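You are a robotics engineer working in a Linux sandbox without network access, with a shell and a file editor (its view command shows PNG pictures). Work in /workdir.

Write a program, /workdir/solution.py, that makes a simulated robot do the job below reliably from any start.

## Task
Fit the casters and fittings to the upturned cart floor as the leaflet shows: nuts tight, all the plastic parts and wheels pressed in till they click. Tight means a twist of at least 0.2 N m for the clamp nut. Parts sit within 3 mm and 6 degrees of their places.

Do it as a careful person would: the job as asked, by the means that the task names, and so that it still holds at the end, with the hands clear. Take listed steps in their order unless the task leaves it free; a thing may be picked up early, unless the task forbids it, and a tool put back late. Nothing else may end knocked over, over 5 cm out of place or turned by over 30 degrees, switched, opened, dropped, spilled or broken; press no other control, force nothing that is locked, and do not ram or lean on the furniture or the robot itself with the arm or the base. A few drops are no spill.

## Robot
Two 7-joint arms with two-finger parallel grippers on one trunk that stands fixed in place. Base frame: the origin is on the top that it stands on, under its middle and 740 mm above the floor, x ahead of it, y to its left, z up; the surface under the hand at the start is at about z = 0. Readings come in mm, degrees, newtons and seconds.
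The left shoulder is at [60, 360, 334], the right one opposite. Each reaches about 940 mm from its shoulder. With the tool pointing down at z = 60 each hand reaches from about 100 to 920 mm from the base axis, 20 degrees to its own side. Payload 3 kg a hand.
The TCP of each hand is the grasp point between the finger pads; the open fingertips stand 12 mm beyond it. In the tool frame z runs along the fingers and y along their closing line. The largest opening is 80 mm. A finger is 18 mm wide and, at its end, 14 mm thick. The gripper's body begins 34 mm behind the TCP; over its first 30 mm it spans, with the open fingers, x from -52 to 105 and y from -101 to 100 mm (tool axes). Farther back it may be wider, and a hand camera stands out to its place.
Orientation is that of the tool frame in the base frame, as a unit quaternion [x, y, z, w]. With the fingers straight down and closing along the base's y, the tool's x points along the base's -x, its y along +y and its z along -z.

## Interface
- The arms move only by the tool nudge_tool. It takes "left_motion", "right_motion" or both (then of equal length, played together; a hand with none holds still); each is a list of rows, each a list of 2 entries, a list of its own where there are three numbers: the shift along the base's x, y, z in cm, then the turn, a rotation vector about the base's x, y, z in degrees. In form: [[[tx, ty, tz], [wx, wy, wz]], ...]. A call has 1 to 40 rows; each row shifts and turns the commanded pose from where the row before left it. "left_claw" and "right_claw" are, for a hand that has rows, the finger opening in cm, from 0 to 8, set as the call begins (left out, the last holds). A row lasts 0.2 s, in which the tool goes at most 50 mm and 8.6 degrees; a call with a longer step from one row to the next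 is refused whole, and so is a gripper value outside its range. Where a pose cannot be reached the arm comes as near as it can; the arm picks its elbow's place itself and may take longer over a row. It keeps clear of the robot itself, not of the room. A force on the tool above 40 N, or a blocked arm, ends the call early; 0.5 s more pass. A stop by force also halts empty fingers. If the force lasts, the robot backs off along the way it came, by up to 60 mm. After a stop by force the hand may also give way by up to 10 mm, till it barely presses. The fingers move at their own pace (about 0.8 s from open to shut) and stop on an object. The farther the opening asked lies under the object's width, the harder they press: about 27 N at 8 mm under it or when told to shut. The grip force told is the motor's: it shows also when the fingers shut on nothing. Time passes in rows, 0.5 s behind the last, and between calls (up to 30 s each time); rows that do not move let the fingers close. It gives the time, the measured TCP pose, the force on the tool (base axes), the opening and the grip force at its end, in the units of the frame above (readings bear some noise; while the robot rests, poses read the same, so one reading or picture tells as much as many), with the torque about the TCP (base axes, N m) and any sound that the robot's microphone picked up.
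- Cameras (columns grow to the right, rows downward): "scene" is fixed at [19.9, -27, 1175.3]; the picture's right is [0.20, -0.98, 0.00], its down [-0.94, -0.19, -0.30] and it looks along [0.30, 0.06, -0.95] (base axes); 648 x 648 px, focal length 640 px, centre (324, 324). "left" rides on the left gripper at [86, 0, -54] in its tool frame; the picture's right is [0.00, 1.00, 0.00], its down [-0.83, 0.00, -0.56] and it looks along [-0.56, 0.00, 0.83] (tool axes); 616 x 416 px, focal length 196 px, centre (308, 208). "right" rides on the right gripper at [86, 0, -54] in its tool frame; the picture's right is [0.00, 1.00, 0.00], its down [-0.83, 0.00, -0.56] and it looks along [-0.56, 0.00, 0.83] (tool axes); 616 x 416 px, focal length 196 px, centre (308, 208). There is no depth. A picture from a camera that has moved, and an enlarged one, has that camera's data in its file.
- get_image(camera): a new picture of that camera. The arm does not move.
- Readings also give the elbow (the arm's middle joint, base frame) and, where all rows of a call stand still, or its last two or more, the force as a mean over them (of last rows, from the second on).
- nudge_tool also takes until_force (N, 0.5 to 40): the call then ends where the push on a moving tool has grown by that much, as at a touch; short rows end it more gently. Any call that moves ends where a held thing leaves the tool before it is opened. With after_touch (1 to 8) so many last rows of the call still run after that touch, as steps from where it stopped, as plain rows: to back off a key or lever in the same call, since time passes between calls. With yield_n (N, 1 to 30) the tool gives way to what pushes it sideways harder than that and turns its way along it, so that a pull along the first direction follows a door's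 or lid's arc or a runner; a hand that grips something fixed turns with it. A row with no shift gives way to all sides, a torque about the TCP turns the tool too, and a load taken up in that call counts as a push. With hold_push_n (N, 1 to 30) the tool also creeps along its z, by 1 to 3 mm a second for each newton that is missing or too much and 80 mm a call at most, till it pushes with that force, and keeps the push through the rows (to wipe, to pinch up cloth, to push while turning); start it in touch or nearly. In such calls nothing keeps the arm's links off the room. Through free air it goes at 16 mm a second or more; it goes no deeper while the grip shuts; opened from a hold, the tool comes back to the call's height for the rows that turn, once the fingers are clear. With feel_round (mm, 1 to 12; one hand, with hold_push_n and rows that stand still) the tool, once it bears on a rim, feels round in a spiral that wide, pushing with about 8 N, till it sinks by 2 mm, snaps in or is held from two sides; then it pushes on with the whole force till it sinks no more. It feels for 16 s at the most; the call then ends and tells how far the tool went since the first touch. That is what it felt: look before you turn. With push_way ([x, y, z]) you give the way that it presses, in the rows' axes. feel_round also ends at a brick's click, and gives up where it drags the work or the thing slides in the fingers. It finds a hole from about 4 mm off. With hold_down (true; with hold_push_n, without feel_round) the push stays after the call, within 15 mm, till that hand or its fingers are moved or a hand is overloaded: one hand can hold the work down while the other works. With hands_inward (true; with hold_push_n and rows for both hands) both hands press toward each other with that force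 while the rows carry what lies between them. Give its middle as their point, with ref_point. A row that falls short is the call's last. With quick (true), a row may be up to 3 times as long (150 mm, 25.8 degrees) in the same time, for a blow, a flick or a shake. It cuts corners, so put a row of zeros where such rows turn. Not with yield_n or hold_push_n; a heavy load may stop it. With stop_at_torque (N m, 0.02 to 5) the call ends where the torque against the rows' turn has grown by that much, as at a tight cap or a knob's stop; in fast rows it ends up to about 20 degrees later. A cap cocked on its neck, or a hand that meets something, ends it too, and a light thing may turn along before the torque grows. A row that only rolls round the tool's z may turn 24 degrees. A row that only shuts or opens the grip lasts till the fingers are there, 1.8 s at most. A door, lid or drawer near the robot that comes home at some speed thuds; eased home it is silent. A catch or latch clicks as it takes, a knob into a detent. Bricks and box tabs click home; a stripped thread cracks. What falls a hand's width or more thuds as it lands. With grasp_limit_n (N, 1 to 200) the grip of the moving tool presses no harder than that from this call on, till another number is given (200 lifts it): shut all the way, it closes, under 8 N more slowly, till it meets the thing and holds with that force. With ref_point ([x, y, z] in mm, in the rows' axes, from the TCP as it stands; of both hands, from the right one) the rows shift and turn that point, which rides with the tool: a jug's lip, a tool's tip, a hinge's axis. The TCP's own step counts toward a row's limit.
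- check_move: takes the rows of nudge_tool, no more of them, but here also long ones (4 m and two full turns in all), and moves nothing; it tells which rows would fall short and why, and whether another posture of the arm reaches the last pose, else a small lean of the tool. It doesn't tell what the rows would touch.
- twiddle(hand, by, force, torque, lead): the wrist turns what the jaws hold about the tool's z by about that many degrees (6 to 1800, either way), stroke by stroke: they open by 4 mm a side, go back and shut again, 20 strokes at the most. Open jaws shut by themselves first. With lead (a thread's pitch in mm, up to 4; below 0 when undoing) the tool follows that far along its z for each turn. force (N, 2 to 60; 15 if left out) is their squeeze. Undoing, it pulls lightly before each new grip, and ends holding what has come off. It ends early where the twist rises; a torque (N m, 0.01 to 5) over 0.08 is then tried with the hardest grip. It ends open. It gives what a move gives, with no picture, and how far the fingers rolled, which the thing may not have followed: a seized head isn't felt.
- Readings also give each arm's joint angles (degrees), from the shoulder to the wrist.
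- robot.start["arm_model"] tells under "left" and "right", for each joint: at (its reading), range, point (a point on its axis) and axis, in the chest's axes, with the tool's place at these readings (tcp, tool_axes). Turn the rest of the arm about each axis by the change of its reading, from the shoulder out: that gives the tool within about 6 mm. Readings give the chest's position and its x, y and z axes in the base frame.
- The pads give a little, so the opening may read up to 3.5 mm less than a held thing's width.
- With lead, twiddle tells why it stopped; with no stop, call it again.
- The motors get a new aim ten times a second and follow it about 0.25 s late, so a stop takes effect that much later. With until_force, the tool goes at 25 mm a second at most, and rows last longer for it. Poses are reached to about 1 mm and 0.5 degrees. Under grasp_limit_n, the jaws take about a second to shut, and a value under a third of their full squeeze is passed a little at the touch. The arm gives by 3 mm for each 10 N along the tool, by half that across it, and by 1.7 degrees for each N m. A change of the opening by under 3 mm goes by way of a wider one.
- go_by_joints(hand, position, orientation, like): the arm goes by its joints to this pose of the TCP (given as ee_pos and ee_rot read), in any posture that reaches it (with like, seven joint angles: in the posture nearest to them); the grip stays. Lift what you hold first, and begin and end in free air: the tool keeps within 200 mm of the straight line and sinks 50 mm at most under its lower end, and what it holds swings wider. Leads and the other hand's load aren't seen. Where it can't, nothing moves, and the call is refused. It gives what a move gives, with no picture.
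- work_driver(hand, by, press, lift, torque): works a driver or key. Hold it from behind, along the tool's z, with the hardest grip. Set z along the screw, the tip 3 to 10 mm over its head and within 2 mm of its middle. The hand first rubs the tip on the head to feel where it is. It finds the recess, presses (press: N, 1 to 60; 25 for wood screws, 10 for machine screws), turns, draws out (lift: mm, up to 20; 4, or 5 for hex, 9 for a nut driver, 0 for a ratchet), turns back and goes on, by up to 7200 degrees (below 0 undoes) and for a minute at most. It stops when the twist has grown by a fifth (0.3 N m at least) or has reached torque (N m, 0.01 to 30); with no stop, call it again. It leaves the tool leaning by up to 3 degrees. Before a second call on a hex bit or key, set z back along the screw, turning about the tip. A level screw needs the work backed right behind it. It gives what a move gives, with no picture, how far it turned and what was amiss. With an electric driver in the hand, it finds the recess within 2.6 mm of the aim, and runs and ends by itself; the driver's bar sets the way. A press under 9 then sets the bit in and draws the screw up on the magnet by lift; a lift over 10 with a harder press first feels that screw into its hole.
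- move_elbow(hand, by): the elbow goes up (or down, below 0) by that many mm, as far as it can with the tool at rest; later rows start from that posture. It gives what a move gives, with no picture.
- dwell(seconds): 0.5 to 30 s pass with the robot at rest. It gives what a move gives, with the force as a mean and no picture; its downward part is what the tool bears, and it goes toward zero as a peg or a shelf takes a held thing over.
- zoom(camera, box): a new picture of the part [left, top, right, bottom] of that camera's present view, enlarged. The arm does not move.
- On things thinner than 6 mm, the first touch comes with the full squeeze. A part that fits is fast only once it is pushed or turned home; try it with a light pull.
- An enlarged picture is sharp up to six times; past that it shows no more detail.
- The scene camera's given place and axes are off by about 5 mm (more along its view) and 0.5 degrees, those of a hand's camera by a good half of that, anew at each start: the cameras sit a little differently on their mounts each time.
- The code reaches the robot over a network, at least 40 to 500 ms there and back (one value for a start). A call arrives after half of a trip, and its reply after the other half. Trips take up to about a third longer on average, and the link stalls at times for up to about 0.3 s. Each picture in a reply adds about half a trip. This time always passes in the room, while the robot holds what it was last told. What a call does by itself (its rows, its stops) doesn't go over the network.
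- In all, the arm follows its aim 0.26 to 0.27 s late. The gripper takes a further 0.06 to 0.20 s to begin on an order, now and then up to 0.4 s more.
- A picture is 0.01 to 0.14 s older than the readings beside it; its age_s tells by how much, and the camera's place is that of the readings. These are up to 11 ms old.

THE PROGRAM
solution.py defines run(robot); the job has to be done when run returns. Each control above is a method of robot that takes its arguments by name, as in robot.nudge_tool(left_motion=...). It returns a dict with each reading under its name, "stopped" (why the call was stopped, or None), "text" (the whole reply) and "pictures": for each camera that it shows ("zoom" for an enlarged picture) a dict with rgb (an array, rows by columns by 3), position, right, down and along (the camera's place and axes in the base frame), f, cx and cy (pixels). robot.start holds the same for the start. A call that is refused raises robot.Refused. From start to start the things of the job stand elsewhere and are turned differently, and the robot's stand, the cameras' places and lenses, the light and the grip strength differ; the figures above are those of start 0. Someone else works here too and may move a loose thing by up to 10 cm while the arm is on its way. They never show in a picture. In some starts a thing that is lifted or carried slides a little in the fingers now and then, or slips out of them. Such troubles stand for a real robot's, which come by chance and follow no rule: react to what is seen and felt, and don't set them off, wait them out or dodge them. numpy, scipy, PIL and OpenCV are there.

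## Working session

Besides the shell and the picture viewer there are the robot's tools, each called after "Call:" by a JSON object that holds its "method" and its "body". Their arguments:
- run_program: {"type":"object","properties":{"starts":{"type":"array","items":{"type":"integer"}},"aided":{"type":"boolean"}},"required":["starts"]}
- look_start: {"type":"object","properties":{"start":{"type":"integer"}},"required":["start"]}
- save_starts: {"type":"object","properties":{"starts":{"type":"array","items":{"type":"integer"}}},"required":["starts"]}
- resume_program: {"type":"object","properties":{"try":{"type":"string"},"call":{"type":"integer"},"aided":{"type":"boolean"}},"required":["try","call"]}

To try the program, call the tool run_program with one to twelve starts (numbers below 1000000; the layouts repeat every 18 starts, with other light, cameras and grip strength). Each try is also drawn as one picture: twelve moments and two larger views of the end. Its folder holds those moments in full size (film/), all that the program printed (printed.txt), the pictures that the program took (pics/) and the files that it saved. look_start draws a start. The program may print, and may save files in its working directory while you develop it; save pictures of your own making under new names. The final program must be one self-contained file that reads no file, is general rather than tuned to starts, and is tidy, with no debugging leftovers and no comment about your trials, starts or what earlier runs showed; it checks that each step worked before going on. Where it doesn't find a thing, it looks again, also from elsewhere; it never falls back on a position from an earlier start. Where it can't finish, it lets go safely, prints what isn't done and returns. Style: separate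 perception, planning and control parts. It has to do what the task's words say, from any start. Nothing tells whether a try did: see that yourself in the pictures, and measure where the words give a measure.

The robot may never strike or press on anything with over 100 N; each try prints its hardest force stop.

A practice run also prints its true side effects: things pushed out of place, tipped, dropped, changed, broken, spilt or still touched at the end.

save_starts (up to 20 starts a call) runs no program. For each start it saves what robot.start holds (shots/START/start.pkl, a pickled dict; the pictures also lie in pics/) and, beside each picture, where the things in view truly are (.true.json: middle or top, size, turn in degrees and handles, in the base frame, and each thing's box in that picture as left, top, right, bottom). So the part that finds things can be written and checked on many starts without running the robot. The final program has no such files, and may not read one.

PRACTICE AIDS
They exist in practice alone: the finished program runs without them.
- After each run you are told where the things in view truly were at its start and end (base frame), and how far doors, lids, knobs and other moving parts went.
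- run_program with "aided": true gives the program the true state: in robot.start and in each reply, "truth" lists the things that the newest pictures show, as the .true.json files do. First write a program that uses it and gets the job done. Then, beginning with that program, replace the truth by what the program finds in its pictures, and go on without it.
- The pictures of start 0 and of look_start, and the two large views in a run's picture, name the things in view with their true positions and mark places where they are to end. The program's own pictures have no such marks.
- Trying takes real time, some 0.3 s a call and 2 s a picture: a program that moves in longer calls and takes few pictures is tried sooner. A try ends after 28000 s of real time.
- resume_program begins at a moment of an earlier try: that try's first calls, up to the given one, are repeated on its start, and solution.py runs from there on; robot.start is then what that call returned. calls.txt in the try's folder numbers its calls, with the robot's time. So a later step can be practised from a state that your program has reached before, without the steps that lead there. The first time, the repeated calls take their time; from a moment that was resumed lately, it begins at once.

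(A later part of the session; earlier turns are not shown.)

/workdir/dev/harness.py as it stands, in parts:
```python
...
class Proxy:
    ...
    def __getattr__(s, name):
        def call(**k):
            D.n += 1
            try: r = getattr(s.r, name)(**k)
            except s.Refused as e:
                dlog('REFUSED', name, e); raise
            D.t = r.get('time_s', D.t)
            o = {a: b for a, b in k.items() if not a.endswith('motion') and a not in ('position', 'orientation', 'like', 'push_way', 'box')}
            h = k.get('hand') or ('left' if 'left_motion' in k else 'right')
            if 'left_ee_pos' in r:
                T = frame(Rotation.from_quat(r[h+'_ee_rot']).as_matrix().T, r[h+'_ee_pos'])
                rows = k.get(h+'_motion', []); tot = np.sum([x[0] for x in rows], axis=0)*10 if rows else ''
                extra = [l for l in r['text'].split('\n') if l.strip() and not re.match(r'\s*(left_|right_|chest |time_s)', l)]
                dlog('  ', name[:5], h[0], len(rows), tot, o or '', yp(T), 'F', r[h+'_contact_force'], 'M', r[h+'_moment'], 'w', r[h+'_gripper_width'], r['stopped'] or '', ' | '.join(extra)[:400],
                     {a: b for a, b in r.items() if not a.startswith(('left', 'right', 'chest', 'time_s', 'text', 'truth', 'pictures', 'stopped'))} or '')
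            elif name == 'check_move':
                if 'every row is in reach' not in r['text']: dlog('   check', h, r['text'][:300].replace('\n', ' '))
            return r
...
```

```bash
cd /workdir && tail -32 runs/011_start2/log.txt | cut -c1-330 | grep -v '^ ' ; echo; grep -v '^ ' runs/011_start16/log.txt | tail -9 | cut -c1-420
```

```text
[82 t174 r209] Traceback (most recent call last):
<run_path>.Trouble: the left hand didn't get there: it fell short

[82 t174 r209] mounts [array([ 1.34, -1.23,  1.56,  0.05, -0.06, -0.03]), array([ 0.97,  0.59, -4.12,  0.13,  0.06,  0.15])]

[13 t12 r18]    view 13
[13 t12 r38] > look_at [428.46  -3.11  17.  ],220,143.00,130,30,[right]
[15 t33 r48]    nudge l 24 [-90.4 548.8  92.3] {'left_claw': 8.0} (290.3,701.2,339.9 y55.0 p-0.2) F [0.6, 1.3, 0.1] M [-0.01, -0.03, 0.0] w 79.9  left joints allow a turn about the tool's z of: [260.0, -120.0] 
[17 t38 r53]    nudge r 24 [  36.48  515.65 -101.02] {'right_claw': 8.0} (413.8,30.3,150.6 y119.6 p30.1) F [-0.1, 0.2, -0.6] M [0.01, -0.02, -0.02] w 79.9  right joints allow a turn about the tool's z of: [160.0, -180.0] 
[17 t38 r53] ! look_at TROUBLE the right hand didn't get there: it fell short
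[17 t38 r53] Traceback (most recent call last):
<run_path>.Trouble: the right hand didn't get there: it fell short

[17 t38 r53] mounts [array([0., 0., 0., 0., 0., 0.]), array([0., 0., 0., 0., 0., 0.])]
```

```bash
cd /workdir && sed -i "s/chest |time_s)', l)/chest |time_s|\\\\w+ joints allow)', l)/" dev/harness.py; grep -n "joints allow" dev/harness.py | cut -c1-200; sed 's/ [a-z]* joints allow[^]]*\]//' runs/011_start2/log.txt | grep '^\[' | awk -F'[][ ]' '$2>=44' | cut -c1-260
```

```text
45:                extra = [l for l in r['text'].split('\n') if l.strip() and not re.match(r'\s*(left_|right_|chest |time_s|\w+ joints allow)', l)]
[44 t88 r97]    nudge l 2 [0. 0. 0.]  (424.8,93.5,151.2 y39.9 p15.0) F [0.6, 0.3, -0.5] M [0.03, 0.02, -0.01] w 80.3  
[45 t88 r98]    view 45
[45 t88 r98] > look_at [368.47  95.    17.  ],170,110.50,0,20,[left]
[47 t91 r100]    nudge l 6 [-43.27   1.5  -47.56] {'left_claw': 8.0} (381.5,95.2,104.5 y0.0 p15.2) F [0.8, -0.4, 0.8] M [0.0, 0.04, 0.01] w 80.3  
[48 t92 r101]    nudge l 2 [0. 0. 0.]  (381.3,95.2,104.1 y0.2 p15.2) F [0.9, -0.2, -0.2] M [0.02, -0.03, 0.0] w 80.3  
[49 t92 r102]    view 49
[49 t92 r105] = calibrate .,(428.5,95.2,0.0 y0.2 p180.0) -> (427.2,96.0,0.0 y0.2 p180.0)
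[49 t92 r105] > take_stock .
[49 t92 r109] = find_parts .,.,axle rail,2,. -> [[0.73,axle rail@[390.6 520.2   6.9]L0],[0.68,axle rail@[549.2 496.8   6.9]L0]]
[49 t92 r110] = find_parts .,.,ring,1,. -> [[0.79,ring@[482.7 -98.2  14. ]L0],[0.14,ring@[330.6 225.6  14. ]L0]]
[49 t92 r127] = find_parts .,.,caster fork,4,. -> [[0.62,caster fork@[239.8 428.3  19.9]L0],[0.59,caster fork@[311.8 265.4  19.9]L0],[0.56,caster fork@[194.9 192.8  19.9]L0],[0.56,caster fork@[434.2 293.7  19.9]L0]]
[49 t92 r133] = find_parts .,.,wheel,4,. -> [[0.72,wheel@[ 236.3 -315.6   24.9]L0],[0.69,wheel@[ 140.6 -150.3   24.9]L0],[0.66,wheel@[ 352.4 -205.4   24.9]L0],[0.64,wheel@[215.   49.8  24.9]L0],[0.10,wheel@[336.2 263.1  24.9]L0]]
[49 t92 r140] = find_parts .,.,clamp nut,4,. -> [[0.73,clamp nut@[ 359.1 -294.    10.9]L0],[0.73,clamp nut@[ 566.1 -211.4   10.9]L0],[0.61,clamp nut@[220.1 131.4  10.9]L0],[0.58,clamp nut@[157.5  -5.2  10.8]L0]]
[49 t92 r148] = find_parts .,.,door catch,2,. -> [[0.62,door catch@[ 278.9 -424.3   12.4]L0],[0.59,door catch@[ 370.4 -124.8   12.3]L0]]
[49 t92 r151] = find_parts .,.,pivot bush,2,. -> [[0.83,pivot bush@[ 337.8 -403.5   11.9]L0],[0.77,pivot bush@[ 452.8 -182.2   11.9]L0],[0.19,pivot bush@[  66.5 -442.9    9. ]L2]]
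[49 t92 r151] CP ring [427.18  95.99   9.  ]
[49 t92 r153] > fit ring@[482.7 -98.2  14. ]L0,<left c13 w4 p6.0,6.0 o0 to(464.4,117.6,34.4 y-59.8 p0.0)>,(427.2,96.0,9.0 y0.2 p180.0)
[49 t92 r153] > pick ring@[482.7 -98.2  14. ]L0,<left c13 w4 p6.0,6.0 o0 to(464.4,117.6,34.4 y-59.8 p0.0)>
[51 t128 r170]    nudge l 24 [ 138.61 -214.98  -18.7 ] {'left_claw': 8.0} (519.1,-120.1,84.3 y-120.4 p0.2) F [-0.1, -0.3, -0.4] M [-0.02, 0.01, -0.02] w 80.3  
[52 t130 r170]    nudge l 1 [0. 0. 0.]  (519.1,-120.1,84.3 y-120.2 p0.1) F [-0.6, 0.6, 0.3] M [-0.04, -0.03, 0.02] w 80.3  
[53 t130 r172]    view 53
[53 t130 r172] = near ring q0.71 ring@[483.2 -98.   14. ]L0 was [482.7 -98.2  14. ]
[55 t133 r174]    nudge l 1 [1.28 0.51 1.1 ] {'left_claw': 1.6} (520.1,-119.7,85.1 y-120.3 p-0.3) F [-0.5, -0.3, -0.2] M [-0.02, -0.01, 0.0] w 15.6  
[56 t135 r175]    nudge l 8 [  0.28   0.11 -35.1 ] {'until_force': 4} (521.8,-119.8,49.8 y-120.2 p-0.0) F [0.1, -0.1, -0.3] M [-0.01, 0.02, 0.01] w 15.6  
[56 t135 r175] > settle (520.4,-119.6,50.0 y-120.1 p0.0)
[57 t136 r176]    nudge l 2 [-1.42  0.21  0.2 ]  (519.8,-119.6,49.5 y-120.2 p0.2) F [0.2, -0.9, 0.3] M [-0.01, 0.01, -0.01] w 15.6  
[58 t138 r177]    nudge l 2 [0.58 0.01 0.5 ]  (520.0,-119.3,50.7 y-120.2 p0.2) F [0.7, -0.4, -0.3] M [0.0, 0.0, 0.03] w 15.6  
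[59 t139 r178]    nudge l 2 [ 0.38 -0.29 -0.7 ]  (521.2,-119.3,50.6 y-120.3 p-0.3) F [-0.3, -0.3, -0.4] M [0.02, 0.01, 0.0] w 15.6  
[60 t140 r179]    nudge l 2 [-0.82 -0.29 -0.6 ]  (519.9,-120.1,49.3 y-119.9 p0.0) F [-0.5, -0.5, -0.8] M [0.01, 0.01, 0.01] w 15.6  
[61 t142 r180]    nudge l 5 [  0.48   0.51 -23.9 ] {'until_force': 4} (520.6,-119.0,26.4 y-119.9 p0.0) F [0.4, 0.0, 0.7] M [-0.02, 0.03, 0.02] w 15.6  
[61 t142 r180] > settle (520.4,-119.6,25.4 y-120.1 p0.0)
[62 t144 r181]    nudge l 2 [-0.22 -0.59 -1.  ]  (520.4,-120.3,25.4 y-120.4 p0.0) F [-0.3, -0.2, 0.8] M [-0.02, -0.01, 0.01] w 15.6  
[63 t145 r182]    nudge l 2 [-0.02  0.71 -0.  ]  (520.5,-119.0,24.4 y-120.4 p0.0) F [0.3, 1.1, 0.6] M [0.01, 0.0, 0.0] w 15.6  
[64 t146 r183]    nudge l 2 [-0.12 -0.59  1.  ]  (520.5,-120.1,25.7 y-119.9 p0.0) F [-1.0, 0.5, -0.7] M [0.0, 0.01, -0.01] w 15.6  
[65 t148 r184]    nudge l 2 [-0.12  0.51 -0.3 ]  (520.6,-118.9,25.7 y-119.9 p0.0) F [0.8, -0.2, 0.2] M [-0.02, -0.02, 0.0] w 15.6  
[66 t149 r185]    nudge l 1 [0. 0. 0.] {'left_claw': 0.0} (520.6,-118.9,25.7 y-119.9 p0.0) F [0.5, -0.5, -0.2] M [0.04, -0.03, 0.01] w 4.5  
[67 t151 r187]    nudge l 4 [ 0.  0. 30.]  (521.2,-118.8,55.2 y-119.8 p0.0) F [-0.6, -0.2, -0.5] M [-0.01, -0.04, -0.01] w 4.5  
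[67 t151 r187] > bring ring@[483.2 -98.   14. ]L0,<left c13 w4 p6.0,6.0 o0 to(464.4,117.6,34.4 y-59.8 p0.0)>,(-0.0,-43.0,25.4 y-120.0 p-0.0),11.00
[69 t152 r190]    nudge l 1 [ 0.   0.  44.8]  (520.1,-120.0,98.4 y-119.8 p0.0) F [0.3, 0.2, -0.7] M [-0.04, 0.0, 0.01] w 4.5  
[70 t155 r192]    nudge l 8 [-55.75 237.6    1.6 ]  (464.2,120.1,101.6 y-59.7 p0.1) F [0.2, 0.4, -0.3] M [0.01, 0.04, -0.03] w 4.5  
[71 t156 r194]    nudge l 2 [  0.15  -2.5  -48.2 ]  (463.3,115.5,53.8 y-60.3 p-0.3) F [0.4, 0.4, 0.1] M [0.01, -0.01, -0.02] w 4.5  
[72 t157 r194]    nudge l 1 [0. 0. 0.]  (463.4,115.6,54.2 y-60.3 p-0.3) F [-0.3, 0.2, -0.4] M [0.0, -0.02, -0.01] w 4.5  
[73 t157 r195]    view 73
[73 t157 r196] = in_hand ring q0.68 [-0.05  0.2   0.06 -0.06  0.13 -0.02]
[73 t157 r196] > settle (464.2,117.6,45.4 y-59.8 p-0.1)
[74 t159 r197]    nudge l 2 [ 0.75  1.97 -8.78]  (465.1,117.6,45.5 y-59.7 p-0.4) F [-0.2, 0.9, -0.6] M [0.02, -0.02, -0.01] w 4.5  
[75 t161 r198]    nudge l 2 [-0.95 -0.03 -0.08]  (464.2,117.6,45.2 y-59.7 p0.4) F [-0.2, 0.4, -0.9] M [0.0, 0.02, -0.02] w 4.5  
[76 t162 r199]    nudge l 2 [-0.05 -0.03  0.22]  (465.1,117.7,45.1 y-59.7 p-0.0) F [-0.1, 0.6, -0.6] M [-0.01, -0.02, -0.04] w 4.5  
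[77 t163 r200]    nudge l 2 [-0.95 -0.13  0.32]  (463.5,116.8,45.2 y-59.7 p-0.3) F [0.5, -1.0, -0.3] M [0.02, -0.03, 0.0] w 4.5  
[77 t163 r200] > insert left,ring@[483.2 -98.   14. ]L0,<left c13 w4 p6.0,6.0 o0 to(464.4,117.6,34.4 y-59.8 p0.0)>,(464.2,117.6,34.4 y-59.8 p-0.1),0.00
[78 t166 r203]    nudge l 7 [  0.65   0.77 -12.78] {'until_force': 6} (463.9,116.9,34.7 y-59.8 p-0.2) F [0.2, -0.8, 0.1] M [-0.01, 0.03, -0.02] w 4.5 stopped in row 7 (left hand): the force on the tool changed by as much as was asked; the commanded pose now li
[79 t168 r205]    nudge l 7 [0. 0. 0.] {'hold_push_n': 10} (464.0,116.9,34.6 y-59.8 p-0.2) F [-3.9, -0.5, 11.5] M [0.1, 0.07, 0.02] w 4.5  
[80 t171 r207]    nudge l 7 [0. 0. 0.] {'hold_push_n': 20} (464.1,116.7,34.6 y-60.0 p-0.4) F [-7.2, 1.3, 21.0] M [0.03, 0.09, -0.03] w 4.5  
[81 t173 r208]    nudge l 1 [0. 0. 0.] {'left_claw': 1.6} (464.1,116.6,34.6 y-60.1 p-0.4) F [0.3, 0.4, 0.5] M [0.0, -0.04, 0.01] w 16.7  
[82 t174 r209]    nudge l 3 [ 0.  0. 45.]  (464.6,118.9,72.1 y-60.0 p-0.2) F [0.7, 0.3, -0.6] M [0.0, 0.0, 0.01] w 16.7  
[82 t174 r209] ! insert TROUBLE the left hand didn't get there: it fell short
[82 t174 r209] ! fit TROUBLE the left hand didn't get there: it fell short
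[82 t174 r209] Traceback (most recent call last):
[82 t174 r209] mounts [array([ 1.34, -1.23,  1.56,  0.05, -0.06, -0.03]), array([ 0.97,  0.59, -4.12,  0.13,  0.06,  0.15])]
```

```bash
cd /workdir && ls && wc -l src/*.py dev/harness.py
```

```text
build.py
dev
lst.py
mont.py
pics
runs
shots
solution.py
src
start0
tile.py
view
  186 src/00_geometry.py
  197 src/10_models.py
  461 src/20_vision.py
  391 src/30_planning.py
  118 src/40_control.py
  302 src/50_job.py
   94 dev/harness.py
 1749 total
```

```bash
cd /workdir && cat src/00_geometry.py src/10_models.py
```

```text
"""Fits the casters and fittings to the upturned cart floor, in the order of the leaflet.

Sections: geometry and models, perception, planning, control, the job.
Lengths are in mm, angles in degrees; a pose is a 4 x 4 matrix, in the base frame unless said otherwise.
"""
import itertools
from dataclasses import dataclass, field
from functools import cached_property

import cv2
import numpy as np
from scipy import ndimage
from scipy.spatial import ConvexHull
from scipy.spatial.transform import Rotation

# ======================================================================================================
# Geometry
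# ======================================================================================================

HANDS = ("left", "right")
UP = np.array([0.0, 0.0, 1.0])
inv = np.linalg.inv
norm = np.linalg.norm


def shift(x=0.0, y=0.0, z=0.0):
    pose = np.eye(4)
    pose[:3, 3] = x, y, z
    return pose


def turn(x=0.0, y=0.0, z=0.0):
    """The rotation by the rotation vector (x, y, z)."""
    pose = np.eye(4)
    pose[:3, :3] = cv2.Rodrigues(np.radians([float(x), float(y), float(z)]))[0]
    return pose


def frame(axes, origin):
    """The pose with the given x, y and z axes."""
    pose = shift(*origin)
    pose[:3, :3] = np.transpose(axes)
    return pose


def rotation_of(pose):
    """The rotation vector of a pose."""
    return Rotation.from_matrix(pose[..., :3, :3]).as_rotvec(degrees=True)


def apply(pose, points):
    """The points carried by a pose, or by each of an array of poses."""
    return np.asarray(points, float) @ pose[..., :3, :3].swapaxes(-1, -2) + (
        pose[:3, 3] if pose.ndim == 2 else pose[..., None, :3, 3])


def moved(pose, step, about=None):
    """The pose shifted by step[:3] and turned by step[3:], along and about the outer axes."""
    about = pose[:3, 3] if about is None else about
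    return shift(*(about + step[:3])) @ turn(*step[3:6]) @ shift(*-about) @ pose


def step_between(start, end):
    return np.r_[end[:3, 3] - start[:3, 3], rotation_of(end @ inv(start))]


def unit(vectors):
    return vectors / np.maximum(norm(vectors, axis=-1, keepdims=True), 1e-12)


def heading(vector):
    return np.degrees(np.arctan2(vector[1], vector[0]))


def angle_between(a, b):
    return np.degrees(np.arccos(np.clip(unit(a) @ unit(b), -1, 1)))


def tool_pose(point, yaw=0.0, pitch=0.0):
    """Fingers down. At yaw 0 the camera is on the robot's side; a pitch above 0 raises the camera."""
    return shift(*point) @ turn(z=yaw) @ turn(y=180 + pitch)


def hull(points):
    """The triangles of a convex solid, wound outward."""
    solid = ConvexHull(np.asarray(points, float))
    triangles = solid.points[solid.simplices]
    normals = np.cross(triangles[:, 1] - triangles[:, 0], triangles[:, 2] - triangles[:, 0])
    inward = np.sum(normals * solid.equations[:, :3], axis=1) < 0
    triangles[inward] = triangles[inward][:, ::-1]
    return triangles


def box(xs, ys, zs, bevel=0.0):
    middle = np.mean([xs, ys, zs], axis=1)
    return hull([corner - bevel * np.sign(corner - middle) * (1 - keep)
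                 for corner in np.array(list(itertools.product(xs, ys, zs)), float) for keep in np.eye(3)])


def skin(loops):
    """The triangles between successive closed loops of points."""
    a, d = np.asarray(loops[:-1], float), np.asarray(loops[1:], float)
    b, c = np.roll(a, -1, axis=1), np.roll(d, -1, axis=1)
    triangles = np.concatenate([np.stack([a, b, c], axis=2), np.stack([a, c, d], axis=2)]).reshape(-1, 3, 3)
    return triangles[norm(np.cross(triangles[:, 1] - triangles[:, 0], triangles[:, 2] - triangles[:, 0]), axis=1) > 1e-9]


def circle(radius, z, x=0.0, y=0.0, sides=24):
    angles = np.arange(sides) * 2 * np.pi / sides
    return np.c_[x + radius * np.cos(angles), y + radius * np.sin(angles), np.full(sides, z)]


def rectangle(xs, ys, z):
    return np.array([[xs[0], ys[0], z], [xs[1], ys[0], z], [xs[1], ys[1], z], [xs[0], ys[1], z]], float)


def lathe(profile, x=0.0, y=0.0, sides=24):
    """The solid of revolution of (radius, z) pairs that run outward, upward and back in."""
    return skin([circle(radius, z, x, y, sides) for radius, z in profile])


def extrusion(outline, xs):
    """The prism along x over a counter-clockwise outline of (y, z) pairs."""
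    loops = [np.array([(x, y, z) for y, z in outline], float) for x in xs]
    left, ears = list(range(len(outline))), []
    while len(left) > 2:
        for ear in zip(np.roll(left, 1), left, np.roll(left, -1)):
            corners = loops[0][list(ear)]
            sides = np.cross(np.roll(corners, -1, axis=0) - corners, loops[0][left][:, None] - corners)[..., 0]
            if np.all(sides > -1e-9, axis=1).sum() == 3 and sides[left.index(ear[2]), 0] > 1e-9:
                ears.append(ear)
                left.remove(ear[1])
                break
    return np.concatenate([skin(loops), loops[0][np.array(ears)[:, ::-1]], loops[1][np.array(ears)]])


class Shape:
    """A triangle mesh with points sampled along its edges and along the lines (marks) drawn on it."""

    def __init__(self, *solids, marks=(), spacing=1.5, creases=True):
        self.triangles = np.concatenate(solids)
        self.corners = np.unique(self.triangles.reshape(-1, 3).round(4), axis=0)
        self.middle = (self.corners.min(axis=0) + self.corners.max(axis=0)) / 2
        self.radius = norm(self.corners - self.middle, axis=1).max()
        self.skin = surface(self.triangles, max(3.0, self.radius / 8))
        edges = [(*edge, creases and edge[2] @ edge[3] < 0.62) for solid in solids for edge in self._edges(solid)]
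        for loop in marks:
            normal = unit(np.cross(loop[1] - loop[0], loop[2] - loop[1]))
            edges += [(a, b, normal, normal, True) for a, b in zip(loop, np.roll(loop, -1, axis=0))]
        rows = []
        for a, b, first, second, sharp in edges:
            count = max(1, round(norm(b - a) / spacing))
            rows += [np.r_[a + (b - a) * (i + 0.5) / count, unit(b - a), first, second, sharp] for i in range(count)]
        self.points, self.tangents, self.first, self.second, sharp = np.split(np.array(rows), [3, 6, 9, 12], axis=1)
        self.sharp = sharp[:, 0] > 0

    @staticmethod
    def _edges(solid):
        normals = {}
        for triangle in solid:
            normal = unit(np.cross(triangle[1] - triangle[0], triangle[2] - triangle[0]))
            for ends in itertools.combinations(sorted(map(tuple, triangle.round(4) + 0.0)), 2):
                normals.setdefault(ends, []).append(normal)
        return [(np.array(a), np.array(b), *pair)
                for (a, b), pair in normals.items() if len(pair) == 2 and pair[0] @ pair[1] < 0.9995]


def surface(triangles, spacing):
    """Points all over the triangles."""
    points = []
    for a, b, c in triangles:
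        count = int(np.ceil(max(norm(b - a), norm(c - a), norm(c - b)) / spacing * 1.5))
        i, j = np.triu_indices(count + 1)
        points.append(a + np.outer(i / count, b - a) + np.outer(1 - j / count, c - a))
    points = np.concatenate([triangles.reshape(-1, 3)] + points)
    return points[np.unique(np.round(points / spacing), axis=0, return_index=True)[1]]



def buried(points, triangles):
    """Which of the points lie inside the solid: above them, more faces look up than down."""
    corners = triangles[None] - points[:, None, None]
    ahead = np.roll(corners, -1, axis=2)
    areas = corners[..., 0] * ahead[..., 1] - corners[..., 1] * ahead[..., 0]
    facing = np.all(areas > 0, axis=2) * 1 - np.all(areas < 0, axis=2)
    return np.sum(facing * (facing * np.sum(areas * np.roll(corners[..., 2], 1, axis=2), axis=2) > 0), axis=1) > 0

# ======================================================================================================
# Models of the hand, the work and the parts. A part's frame has z up as the part is fitted.
# ======================================================================================================

ROUND = tuple(range(0, 360, 15))
FINGER_TIP, PAD_HALF_WIDTH, PAD_ROOT = 12.4, 8.7, -5.1
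FINGER = np.concatenate([
    hull([(side * x, y, z) for side in (-1, 1) for y in (0, 14.2)
          for x, z in ((PAD_HALF_WIDTH, PAD_ROOT), (PAD_HALF_WIDTH, 10.2), (6.5, FINGER_TIP))]),
    hull([(side * x, y, z) for side in (-1, 1)
          for x, y, z in ((9, 8, -5), (9, 15, -5), (10.5, 14, -25), (10.5, 26, -25), (10.5, 14, -34), (10.5, 26, -34))])])
FINGER_STRIPE = np.array([(PAD_HALF_WIDTH + 0.1, y, z) for y, z in ((9.2, -5.8), (14.3, -5.8), (14.3, 9.6), (9.2, 9.6))])
STRIPE_MARKS = [Shape(loop[None, :3], marks=[loop], spacing=0.4) for loop in (FINGER_STRIPE, FINGER_STRIPE[::-1] * [1, -1, 1])]
PALM = box((-22, 22), (-101, 101), (-100, -34))
HAND_BODY = np.concatenate([
    PALM, box((-52, 0), (-18, 18), (-100, -45.6)), lathe([(48, -260), (48, -100)], sides=12),
    hull([(x, y, z) for y in (-14, 14) for x, z in ((95.5, -47.5), (109, -68), (91, -100), (22, -100), (22, -70), (76, -60))])])

FLOOR_TOP, FLOOR_UNDERSIDE, RIM_TOP, STUD_TOP = 17.0, 14.0, 27.0, 37.0
FLOOR_XS, FLOOR_YS, HOLE_RADIUS, DOOR_LINE = (-137.1, 110.3), (-140.0, 140.0), 45.7, -118.1
STUDS = [(x, y) for x in (75.0, -75.0) for y in (55.0, -55.0)]
SLOTS = [(DOOR_LINE, y) for y in (36.0, -36.0)]
PIVOT_HOLES = [(DOOR_LINE, y) for y in (120.0, -120.0)]
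RAIL_SHEET, FORK_SHEET, FORK_HOLE, FORK_PRONGS, AXLE_HEIGHT = 2.0, 2.5, -31.0, 24.0, 31.5


def floor_plate():
    corners = rectangle(FLOOR_XS, FLOOR_YS, FLOOR_TOP)
    border = np.concatenate([np.linspace(a, b, 12, endpoint=False) for a, b in zip(corners, np.roll(corners, -1, axis=0))])
    hole = np.roll(circle(HOLE_RADIUS, FLOOR_TOP, sides=48), -30, axis=0)
    return skin([border, hole, hole - 0.8 * UP, hole * [1.2, 1.2, 1] - 0.8 * UP])


FLOOR_MARKS = ([rectangle((x - 3.3, x + 3.3), (y - 11.4, y + 11.4), FLOOR_TOP - 0.3) for x, y in SLOTS]
               + [circle(4.8, FLOOR_TOP - 0.3, x, y) for x, y in PIVOT_HOLES]
               + [rectangle((-124.5, -111.7), (60.6, 105.5), FLOOR_TOP + 0.1)])
FLOOR_FACE = Shape(floor_plate(), *[lathe([(3.15, FLOOR_TOP), (3.15, STUD_TOP - 1.6), (1.6, STUD_TOP), (0, STUD_TOP)], x, y, 16)
                                    for x, y in STUDS], marks=FLOOR_MARKS, creases=False)
FLOOR_RIM = skin([rectangle(np.add(FLOOR_XS, (inset, -inset)), np.add(FLOOR_YS, (inset, -inset)), z)
                  for inset, z in ((0, FLOOR_TOP - 2), (0, RIM_TOP), (2, RIM_TOP), (2, FLOOR_TOP))])


@dataclass
class Hold:
    """A way to pinch a part: across axis, with the pads somewhere on the patch (points of the middle plane)."""
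    patch: np.ndarray
    axis: np.ndarray
    width: float
    cost: float = 0.0

    @property
    def rough(self):
        """Whether it only does for moving the part about, not for fitting it."""
        return self.cost >= 20


def holds_across(yaws, width, along, heights, across=0.0, cost=0.0):
    """Holds that close along the part's y turned by each yaw; the patch spans along and heights."""
    patch = np.array([(x, across, z) for x in np.arange(along[0], along[1] + 0.1, 1.5)
                      for z in np.arange(heights[0], heights[1] + 0.1)])
    return [Hold(apply(turn(z=yaw), patch), turn(z=yaw)[:3, 1], width, cost) for yaw in yaws]


def hold_by_ends(length, radius):
    """A hold along the z of a part, good for moving it while it lies on its side."""
    return [Hold(np.concatenate([circle(radius * share, length / 2, sides=12) for share in (0.3, 0.6, 1)]), UP, length, 20)]


@dataclass(eq=False)
class Kind:
    name: str
    shape: Shape
    colours: tuple
    count: int = 1
    yaws: tuple = (0, 180)                           # the turns about z that leave it alike
    tilts: tuple = ((0, 0, 0),)                      # the ways in which it can lie; it is fitted in the first
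    holds: list = field(default_factory=list)
    balance: tuple = (0.0, 0.0, 0.0)                 # the centre of mass
    reversible: bool = False                         # alike when turned over
    trim: tuple = ()                                 # colours that small pieces of it may have
    raised: float = 0.0                              # the height of its lowest point at rest

    def __post_init__(self):
        self.likes = np.array([turn(z=yaw) @ turn(x=flip) for yaw in self.yaws for flip in (0, 180)[:1 + self.reversible]])
        self.rests = []
        for tilt in self.tilts:
            x, y, _ = apply(turn(*tilt), self.shape.middle)
            self.rests.append(shift(-x, -y, self.raised - apply(turn(*tilt), self.shape.corners)[:, 2].min()) @ turn(*tilt))

    def period(self, rest):
        """The least turn about the vertical after which it looks the same."""
        return next(yaw for yaw in (15, 180, 360)
                    if np.abs(rest @ self.likes - turn(z=yaw) @ rest)[:, :3, :3].max(axis=(1, 2)).min() < 0.01)

    def nearest(self, pose, reference):
        """Of the poses that put the part alike, the one that is turned least from a reference."""
        alike = pose @ self.likes
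        pose = alike[np.sum(alike[:, :3, :3] * reference[:3, :3], axis=(1, 2)).argmax()]
        return pose @ turn(z=rotation_of(inv(pose) @ reference)[2]) if self.yaws == ROUND else pose

    def lie(self, pose):
        """The index of the way of lying that is nearest to a pose."""
        return int(np.argmax([((pose @ self.likes)[:, 2, :3] @ rest[2, :3]).max() for rest in self.rests]))


@dataclass(eq=False)
class Thing:
    kind: Kind
    pose: np.ndarray
    fitted: bool = False

    @property
    def middle(self):
        return apply(self.pose, self.kind.shape.middle)

    @property
    def triangles(self):
        return apply(self.pose, self.kind.shape.triangles)

    def overlaps(self, other):
        """Whether a good share of the smaller of two things lies inside the larger."""
        small, large = sorted((self, other), key=lambda thing: thing.kind.shape.radius)
        if norm(small.middle - large.middle) > small.kind.shape.radius + large.kind.shape.radius:
            return False
        points = small.kind.shape.skin
        return buried(apply(small.pose, points[::1 + len(points) // 150]) + 1.5 * UP, large.triangles).mean() > 0.22


def fork_shape():
    half = [(18, FORK_SHEET), (13, 39.8), (6.4, 39.8), (4.3, 36.5), (4.3, 27.5)]
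    outline = [(FORK_PRONGS + y, z) for y, z in half + [(-y, z) for y, z in half[::-1]]]
    return Shape(box((-17, 17), (-45, 45), (0, FORK_SHEET)), extrusion(outline, (-15, -12)), extrusion(outline, (12, 15)),
                 marks=[circle(3.75, FORK_SHEET + 0.02, 0, FORK_HOLE)], spacing=1.0)


def wheel_shape():
    half = [(0, 16.8), (4, 16.8), (4, 10.7), (17.1, 10.7), (17.1, 10.4), (22.4, 10.4), (24.9, 8)]
    return Shape(lathe([(radius, -z) for radius, z in half] + half[::-1], sides=32), spacing=1.0)


RING = Kind("ring", Shape(lathe([(41, 0), (44.8, 0), (44.8, 8), (50.8, 8), (50.8, 11), (44.8, 11), (44.8, 28), (41, 28),
                                 (41, 0)], sides=48)),
            ("pale",), 1, ROUND, ((0, 0, 0), (180, 0, 0)), holds_across(ROUND, 4, (-6, 6), (13, 28), 43), (0, 0, 13))
CATCH = Kind("door catch", Shape(box((-18.9, 18.9), (-7.8, 7.8), (10, 24.7), 0.55), box((-10.9, 10.9), (-2.75, 2.75), (3, 10)),
                                 box((-9.3, 9.3), (-1.7, 1.7), (0, 3)), box((-14, 14), (-8.2, 8.2), (13.3, 21)), spacing=0.7),
             ("brown",), 2, (0, 180), ((0, 0, 0), (0, 48, 0), (90, 0, 0), (0, 90, 0), (180, 0, 0)),
             holds_across([0], 16, (-12, 12), (11, 24)) + holds_across([90], 38, (-6, 6), (11, 24)) + hold_by_ends(25, 4),
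             (0, 0, 16), trim=("pale",))
BUSH = Kind("pivot bush", Shape(lathe([(0, 0), (3.7, 0), (4.6, 2), (4.6, 10), (8.2, 10), (9, 10.8), (9, 22.8), (8, 23.8), (0, 23.8)]),
                                marks=[circle(3, 23.85)], spacing=0.7),
            ("pale",), 2, ROUND, ((0, 0, 0), (64, 0, 0), (90, 0, 0), (180, 0, 0)),
            holds_across(ROUND[:12], 18, (0, 0), (11, 23)) + hold_by_ends(24, 3.5), (0, 0, 15))
RAIL = Kind("axle rail", Shape(extrusion([(-20, 0), (20, 0), (20, 13.8), (18, 13.8), (18, RAIL_SHEET), (-18, RAIL_SHEET),
                                          (-18, 13.8), (-20, 13.8)], (-134, 134)),
                               marks=[circle(3.75, RAIL_SHEET + 0.02, x) for x in (-55, 55)]),
            ("pale",), 2, (0, 180), ((0, 0, 0),),
            [hold for x in (0, -25, 25, -40, 40) for hold in holds_across([0], 40, (x - 9, x + 9), (1, 13))
             + holds_across([0, 180], 2, (x - 9, x + 9), (3, 13), 19, cost=10)], (0, 0, 4))
FORK = Kind("caster fork", fork_shape(), ("pale",), 4, (0,), ((0, 0, 0), (0, 87, 0), (0, -87, 0), (-147, 0, 0), (180, 0, 0)),
            holds_across([90], 30, (11, 32), (12, 34))
            + [hold for x in (-15, 12) for hold in holds_across([0], 33, (x, x + 3), (16, 34), FORK_PRONGS, cost=25)], (0, 11, 10))
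NUT = Kind("clamp nut", Shape(lathe([(3.4, 0), (8, 0), (8, 10), (12.9, 10), (12.9, 21.4), (12.6, 21.7), (3.4, 21.7), (3.4, 0)]),
                              spacing=0.7),
           ("yellow",), 4, ROUND, ((0, 0, 0), (64, 0, 0), (90, 0, 0), (180, 0, 0)),
           holds_across(ROUND[:12], 26, (0, 0), (10, 22)) + hold_by_ends(22, 6), (0, 0, 13))
WHEEL = Kind("wheel", wheel_shape(), ("black", "red"), 4, ROUND, ((90, 0, 0), (19, 0, 0), (0, 0, 0)),
             [Hold(np.concatenate([circle(radius, 0, sides=60) for radius in range(10, 23, 2)]), UP, 21)]
             + holds_across(ROUND[:12], 50, (0, 0), (-8, 8), cost=15), reversible=True)
PARTS = (RAIL, RING, FORK, WHEEL, NUT, CATCH, BUSH)

FLOOR = Kind("cart floor", Shape(FLOOR_FACE.triangles, FLOOR_RIM, marks=FLOOR_MARKS, spacing=3, creases=False), ("black",),
             yaws=(0,), raised=FLOOR_TOP - 2)
BATTENS = Kind("battens", Shape(*[box((-163, 137), (y - 15, y + 15), (0, FLOOR_UNDERSIDE)) for y in (-85, 85)], spacing=4),
               ("wood", "pale"))
LEAFLET = Kind("leaflet", Shape(skin([rectangle((z * 0.525, 188 - z * 0.19), (-210, 210), z) for z in np.linspace(0, 262, 27)]),
                                hull(np.r_[rectangle((1, 187), (-209, 209), 0), rectangle((0, 188), (-210, 210), 0.1)]),
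                                spacing=5), ("pale", "black", "yellow", "brown", "red", "wood"), yaws=(0,))
CARTON = Kind("carton", Shape(box((-80, 80), (-110, 110), (0, 110)), spacing=4), ("wood", "brown", "yellow"))
BLOCK = Kind("block", Shape(box((-66.2, 66.2), (-50.1, 50.1), (0, 16)), spacing=2), ("wood",))
STRIPS = Kind("strips", Shape(*[box((x - 4.2, x + 4.2), (-131.6, 131.6), (0, 8)) for x in (-23, 23)], spacing=2),
              ("wood", "pale"))
ARM_FOOT = Kind("arm foot", Shape(lathe([(0, 0), (72, 0), (72, 140), (60, 150), (60, 300), (0, 300)]),
                                  hull([(x, side * y, z) for side in (-1, 1) for z in (0, 20) for x, y in ((25, 75), (-20, 97), (-150, 60))]),
                                  spacing=10), ("pale", "black"))
POST_FOOT = Kind("post", Shape(lathe([(0, 0), (47, 0), (47, 15), (12, 15), (12, 300), (0, 300)]), spacing=10), ("pale", "black"))


FORK_SEATS = [shift(x, y, FLOOR_TOP + RAIL_SHEET) @ turn(z=0 if y > 0 else 180) @ shift(y=-FORK_HOLE) for x, y in STUDS]
SEATS = {                                            # in the floor's frame, in the order of the leaflet
    RING: [shift(z=FLOOR_TOP - 8)],
    CATCH: [shift(x, y, FLOOR_TOP - 10) @ turn(z=90) for x, y in SLOTS],
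    BUSH: [shift(x, y, FLOOR_TOP - 10) for x, y in PIVOT_HOLES],
    RAIL: [shift(x, 0, FLOOR_TOP) @ turn(z=90) for x, _ in STUDS[::2]],
    FORK: FORK_SEATS,
    NUT: [shift(x, y, FLOOR_TOP + RAIL_SHEET + FORK_SHEET) for x, y in STUDS],
    WHEEL: [seat @ shift(0, FORK_PRONGS, AXLE_HEIGHT) @ turn(y=90) for seat in FORK_SEATS]}
```

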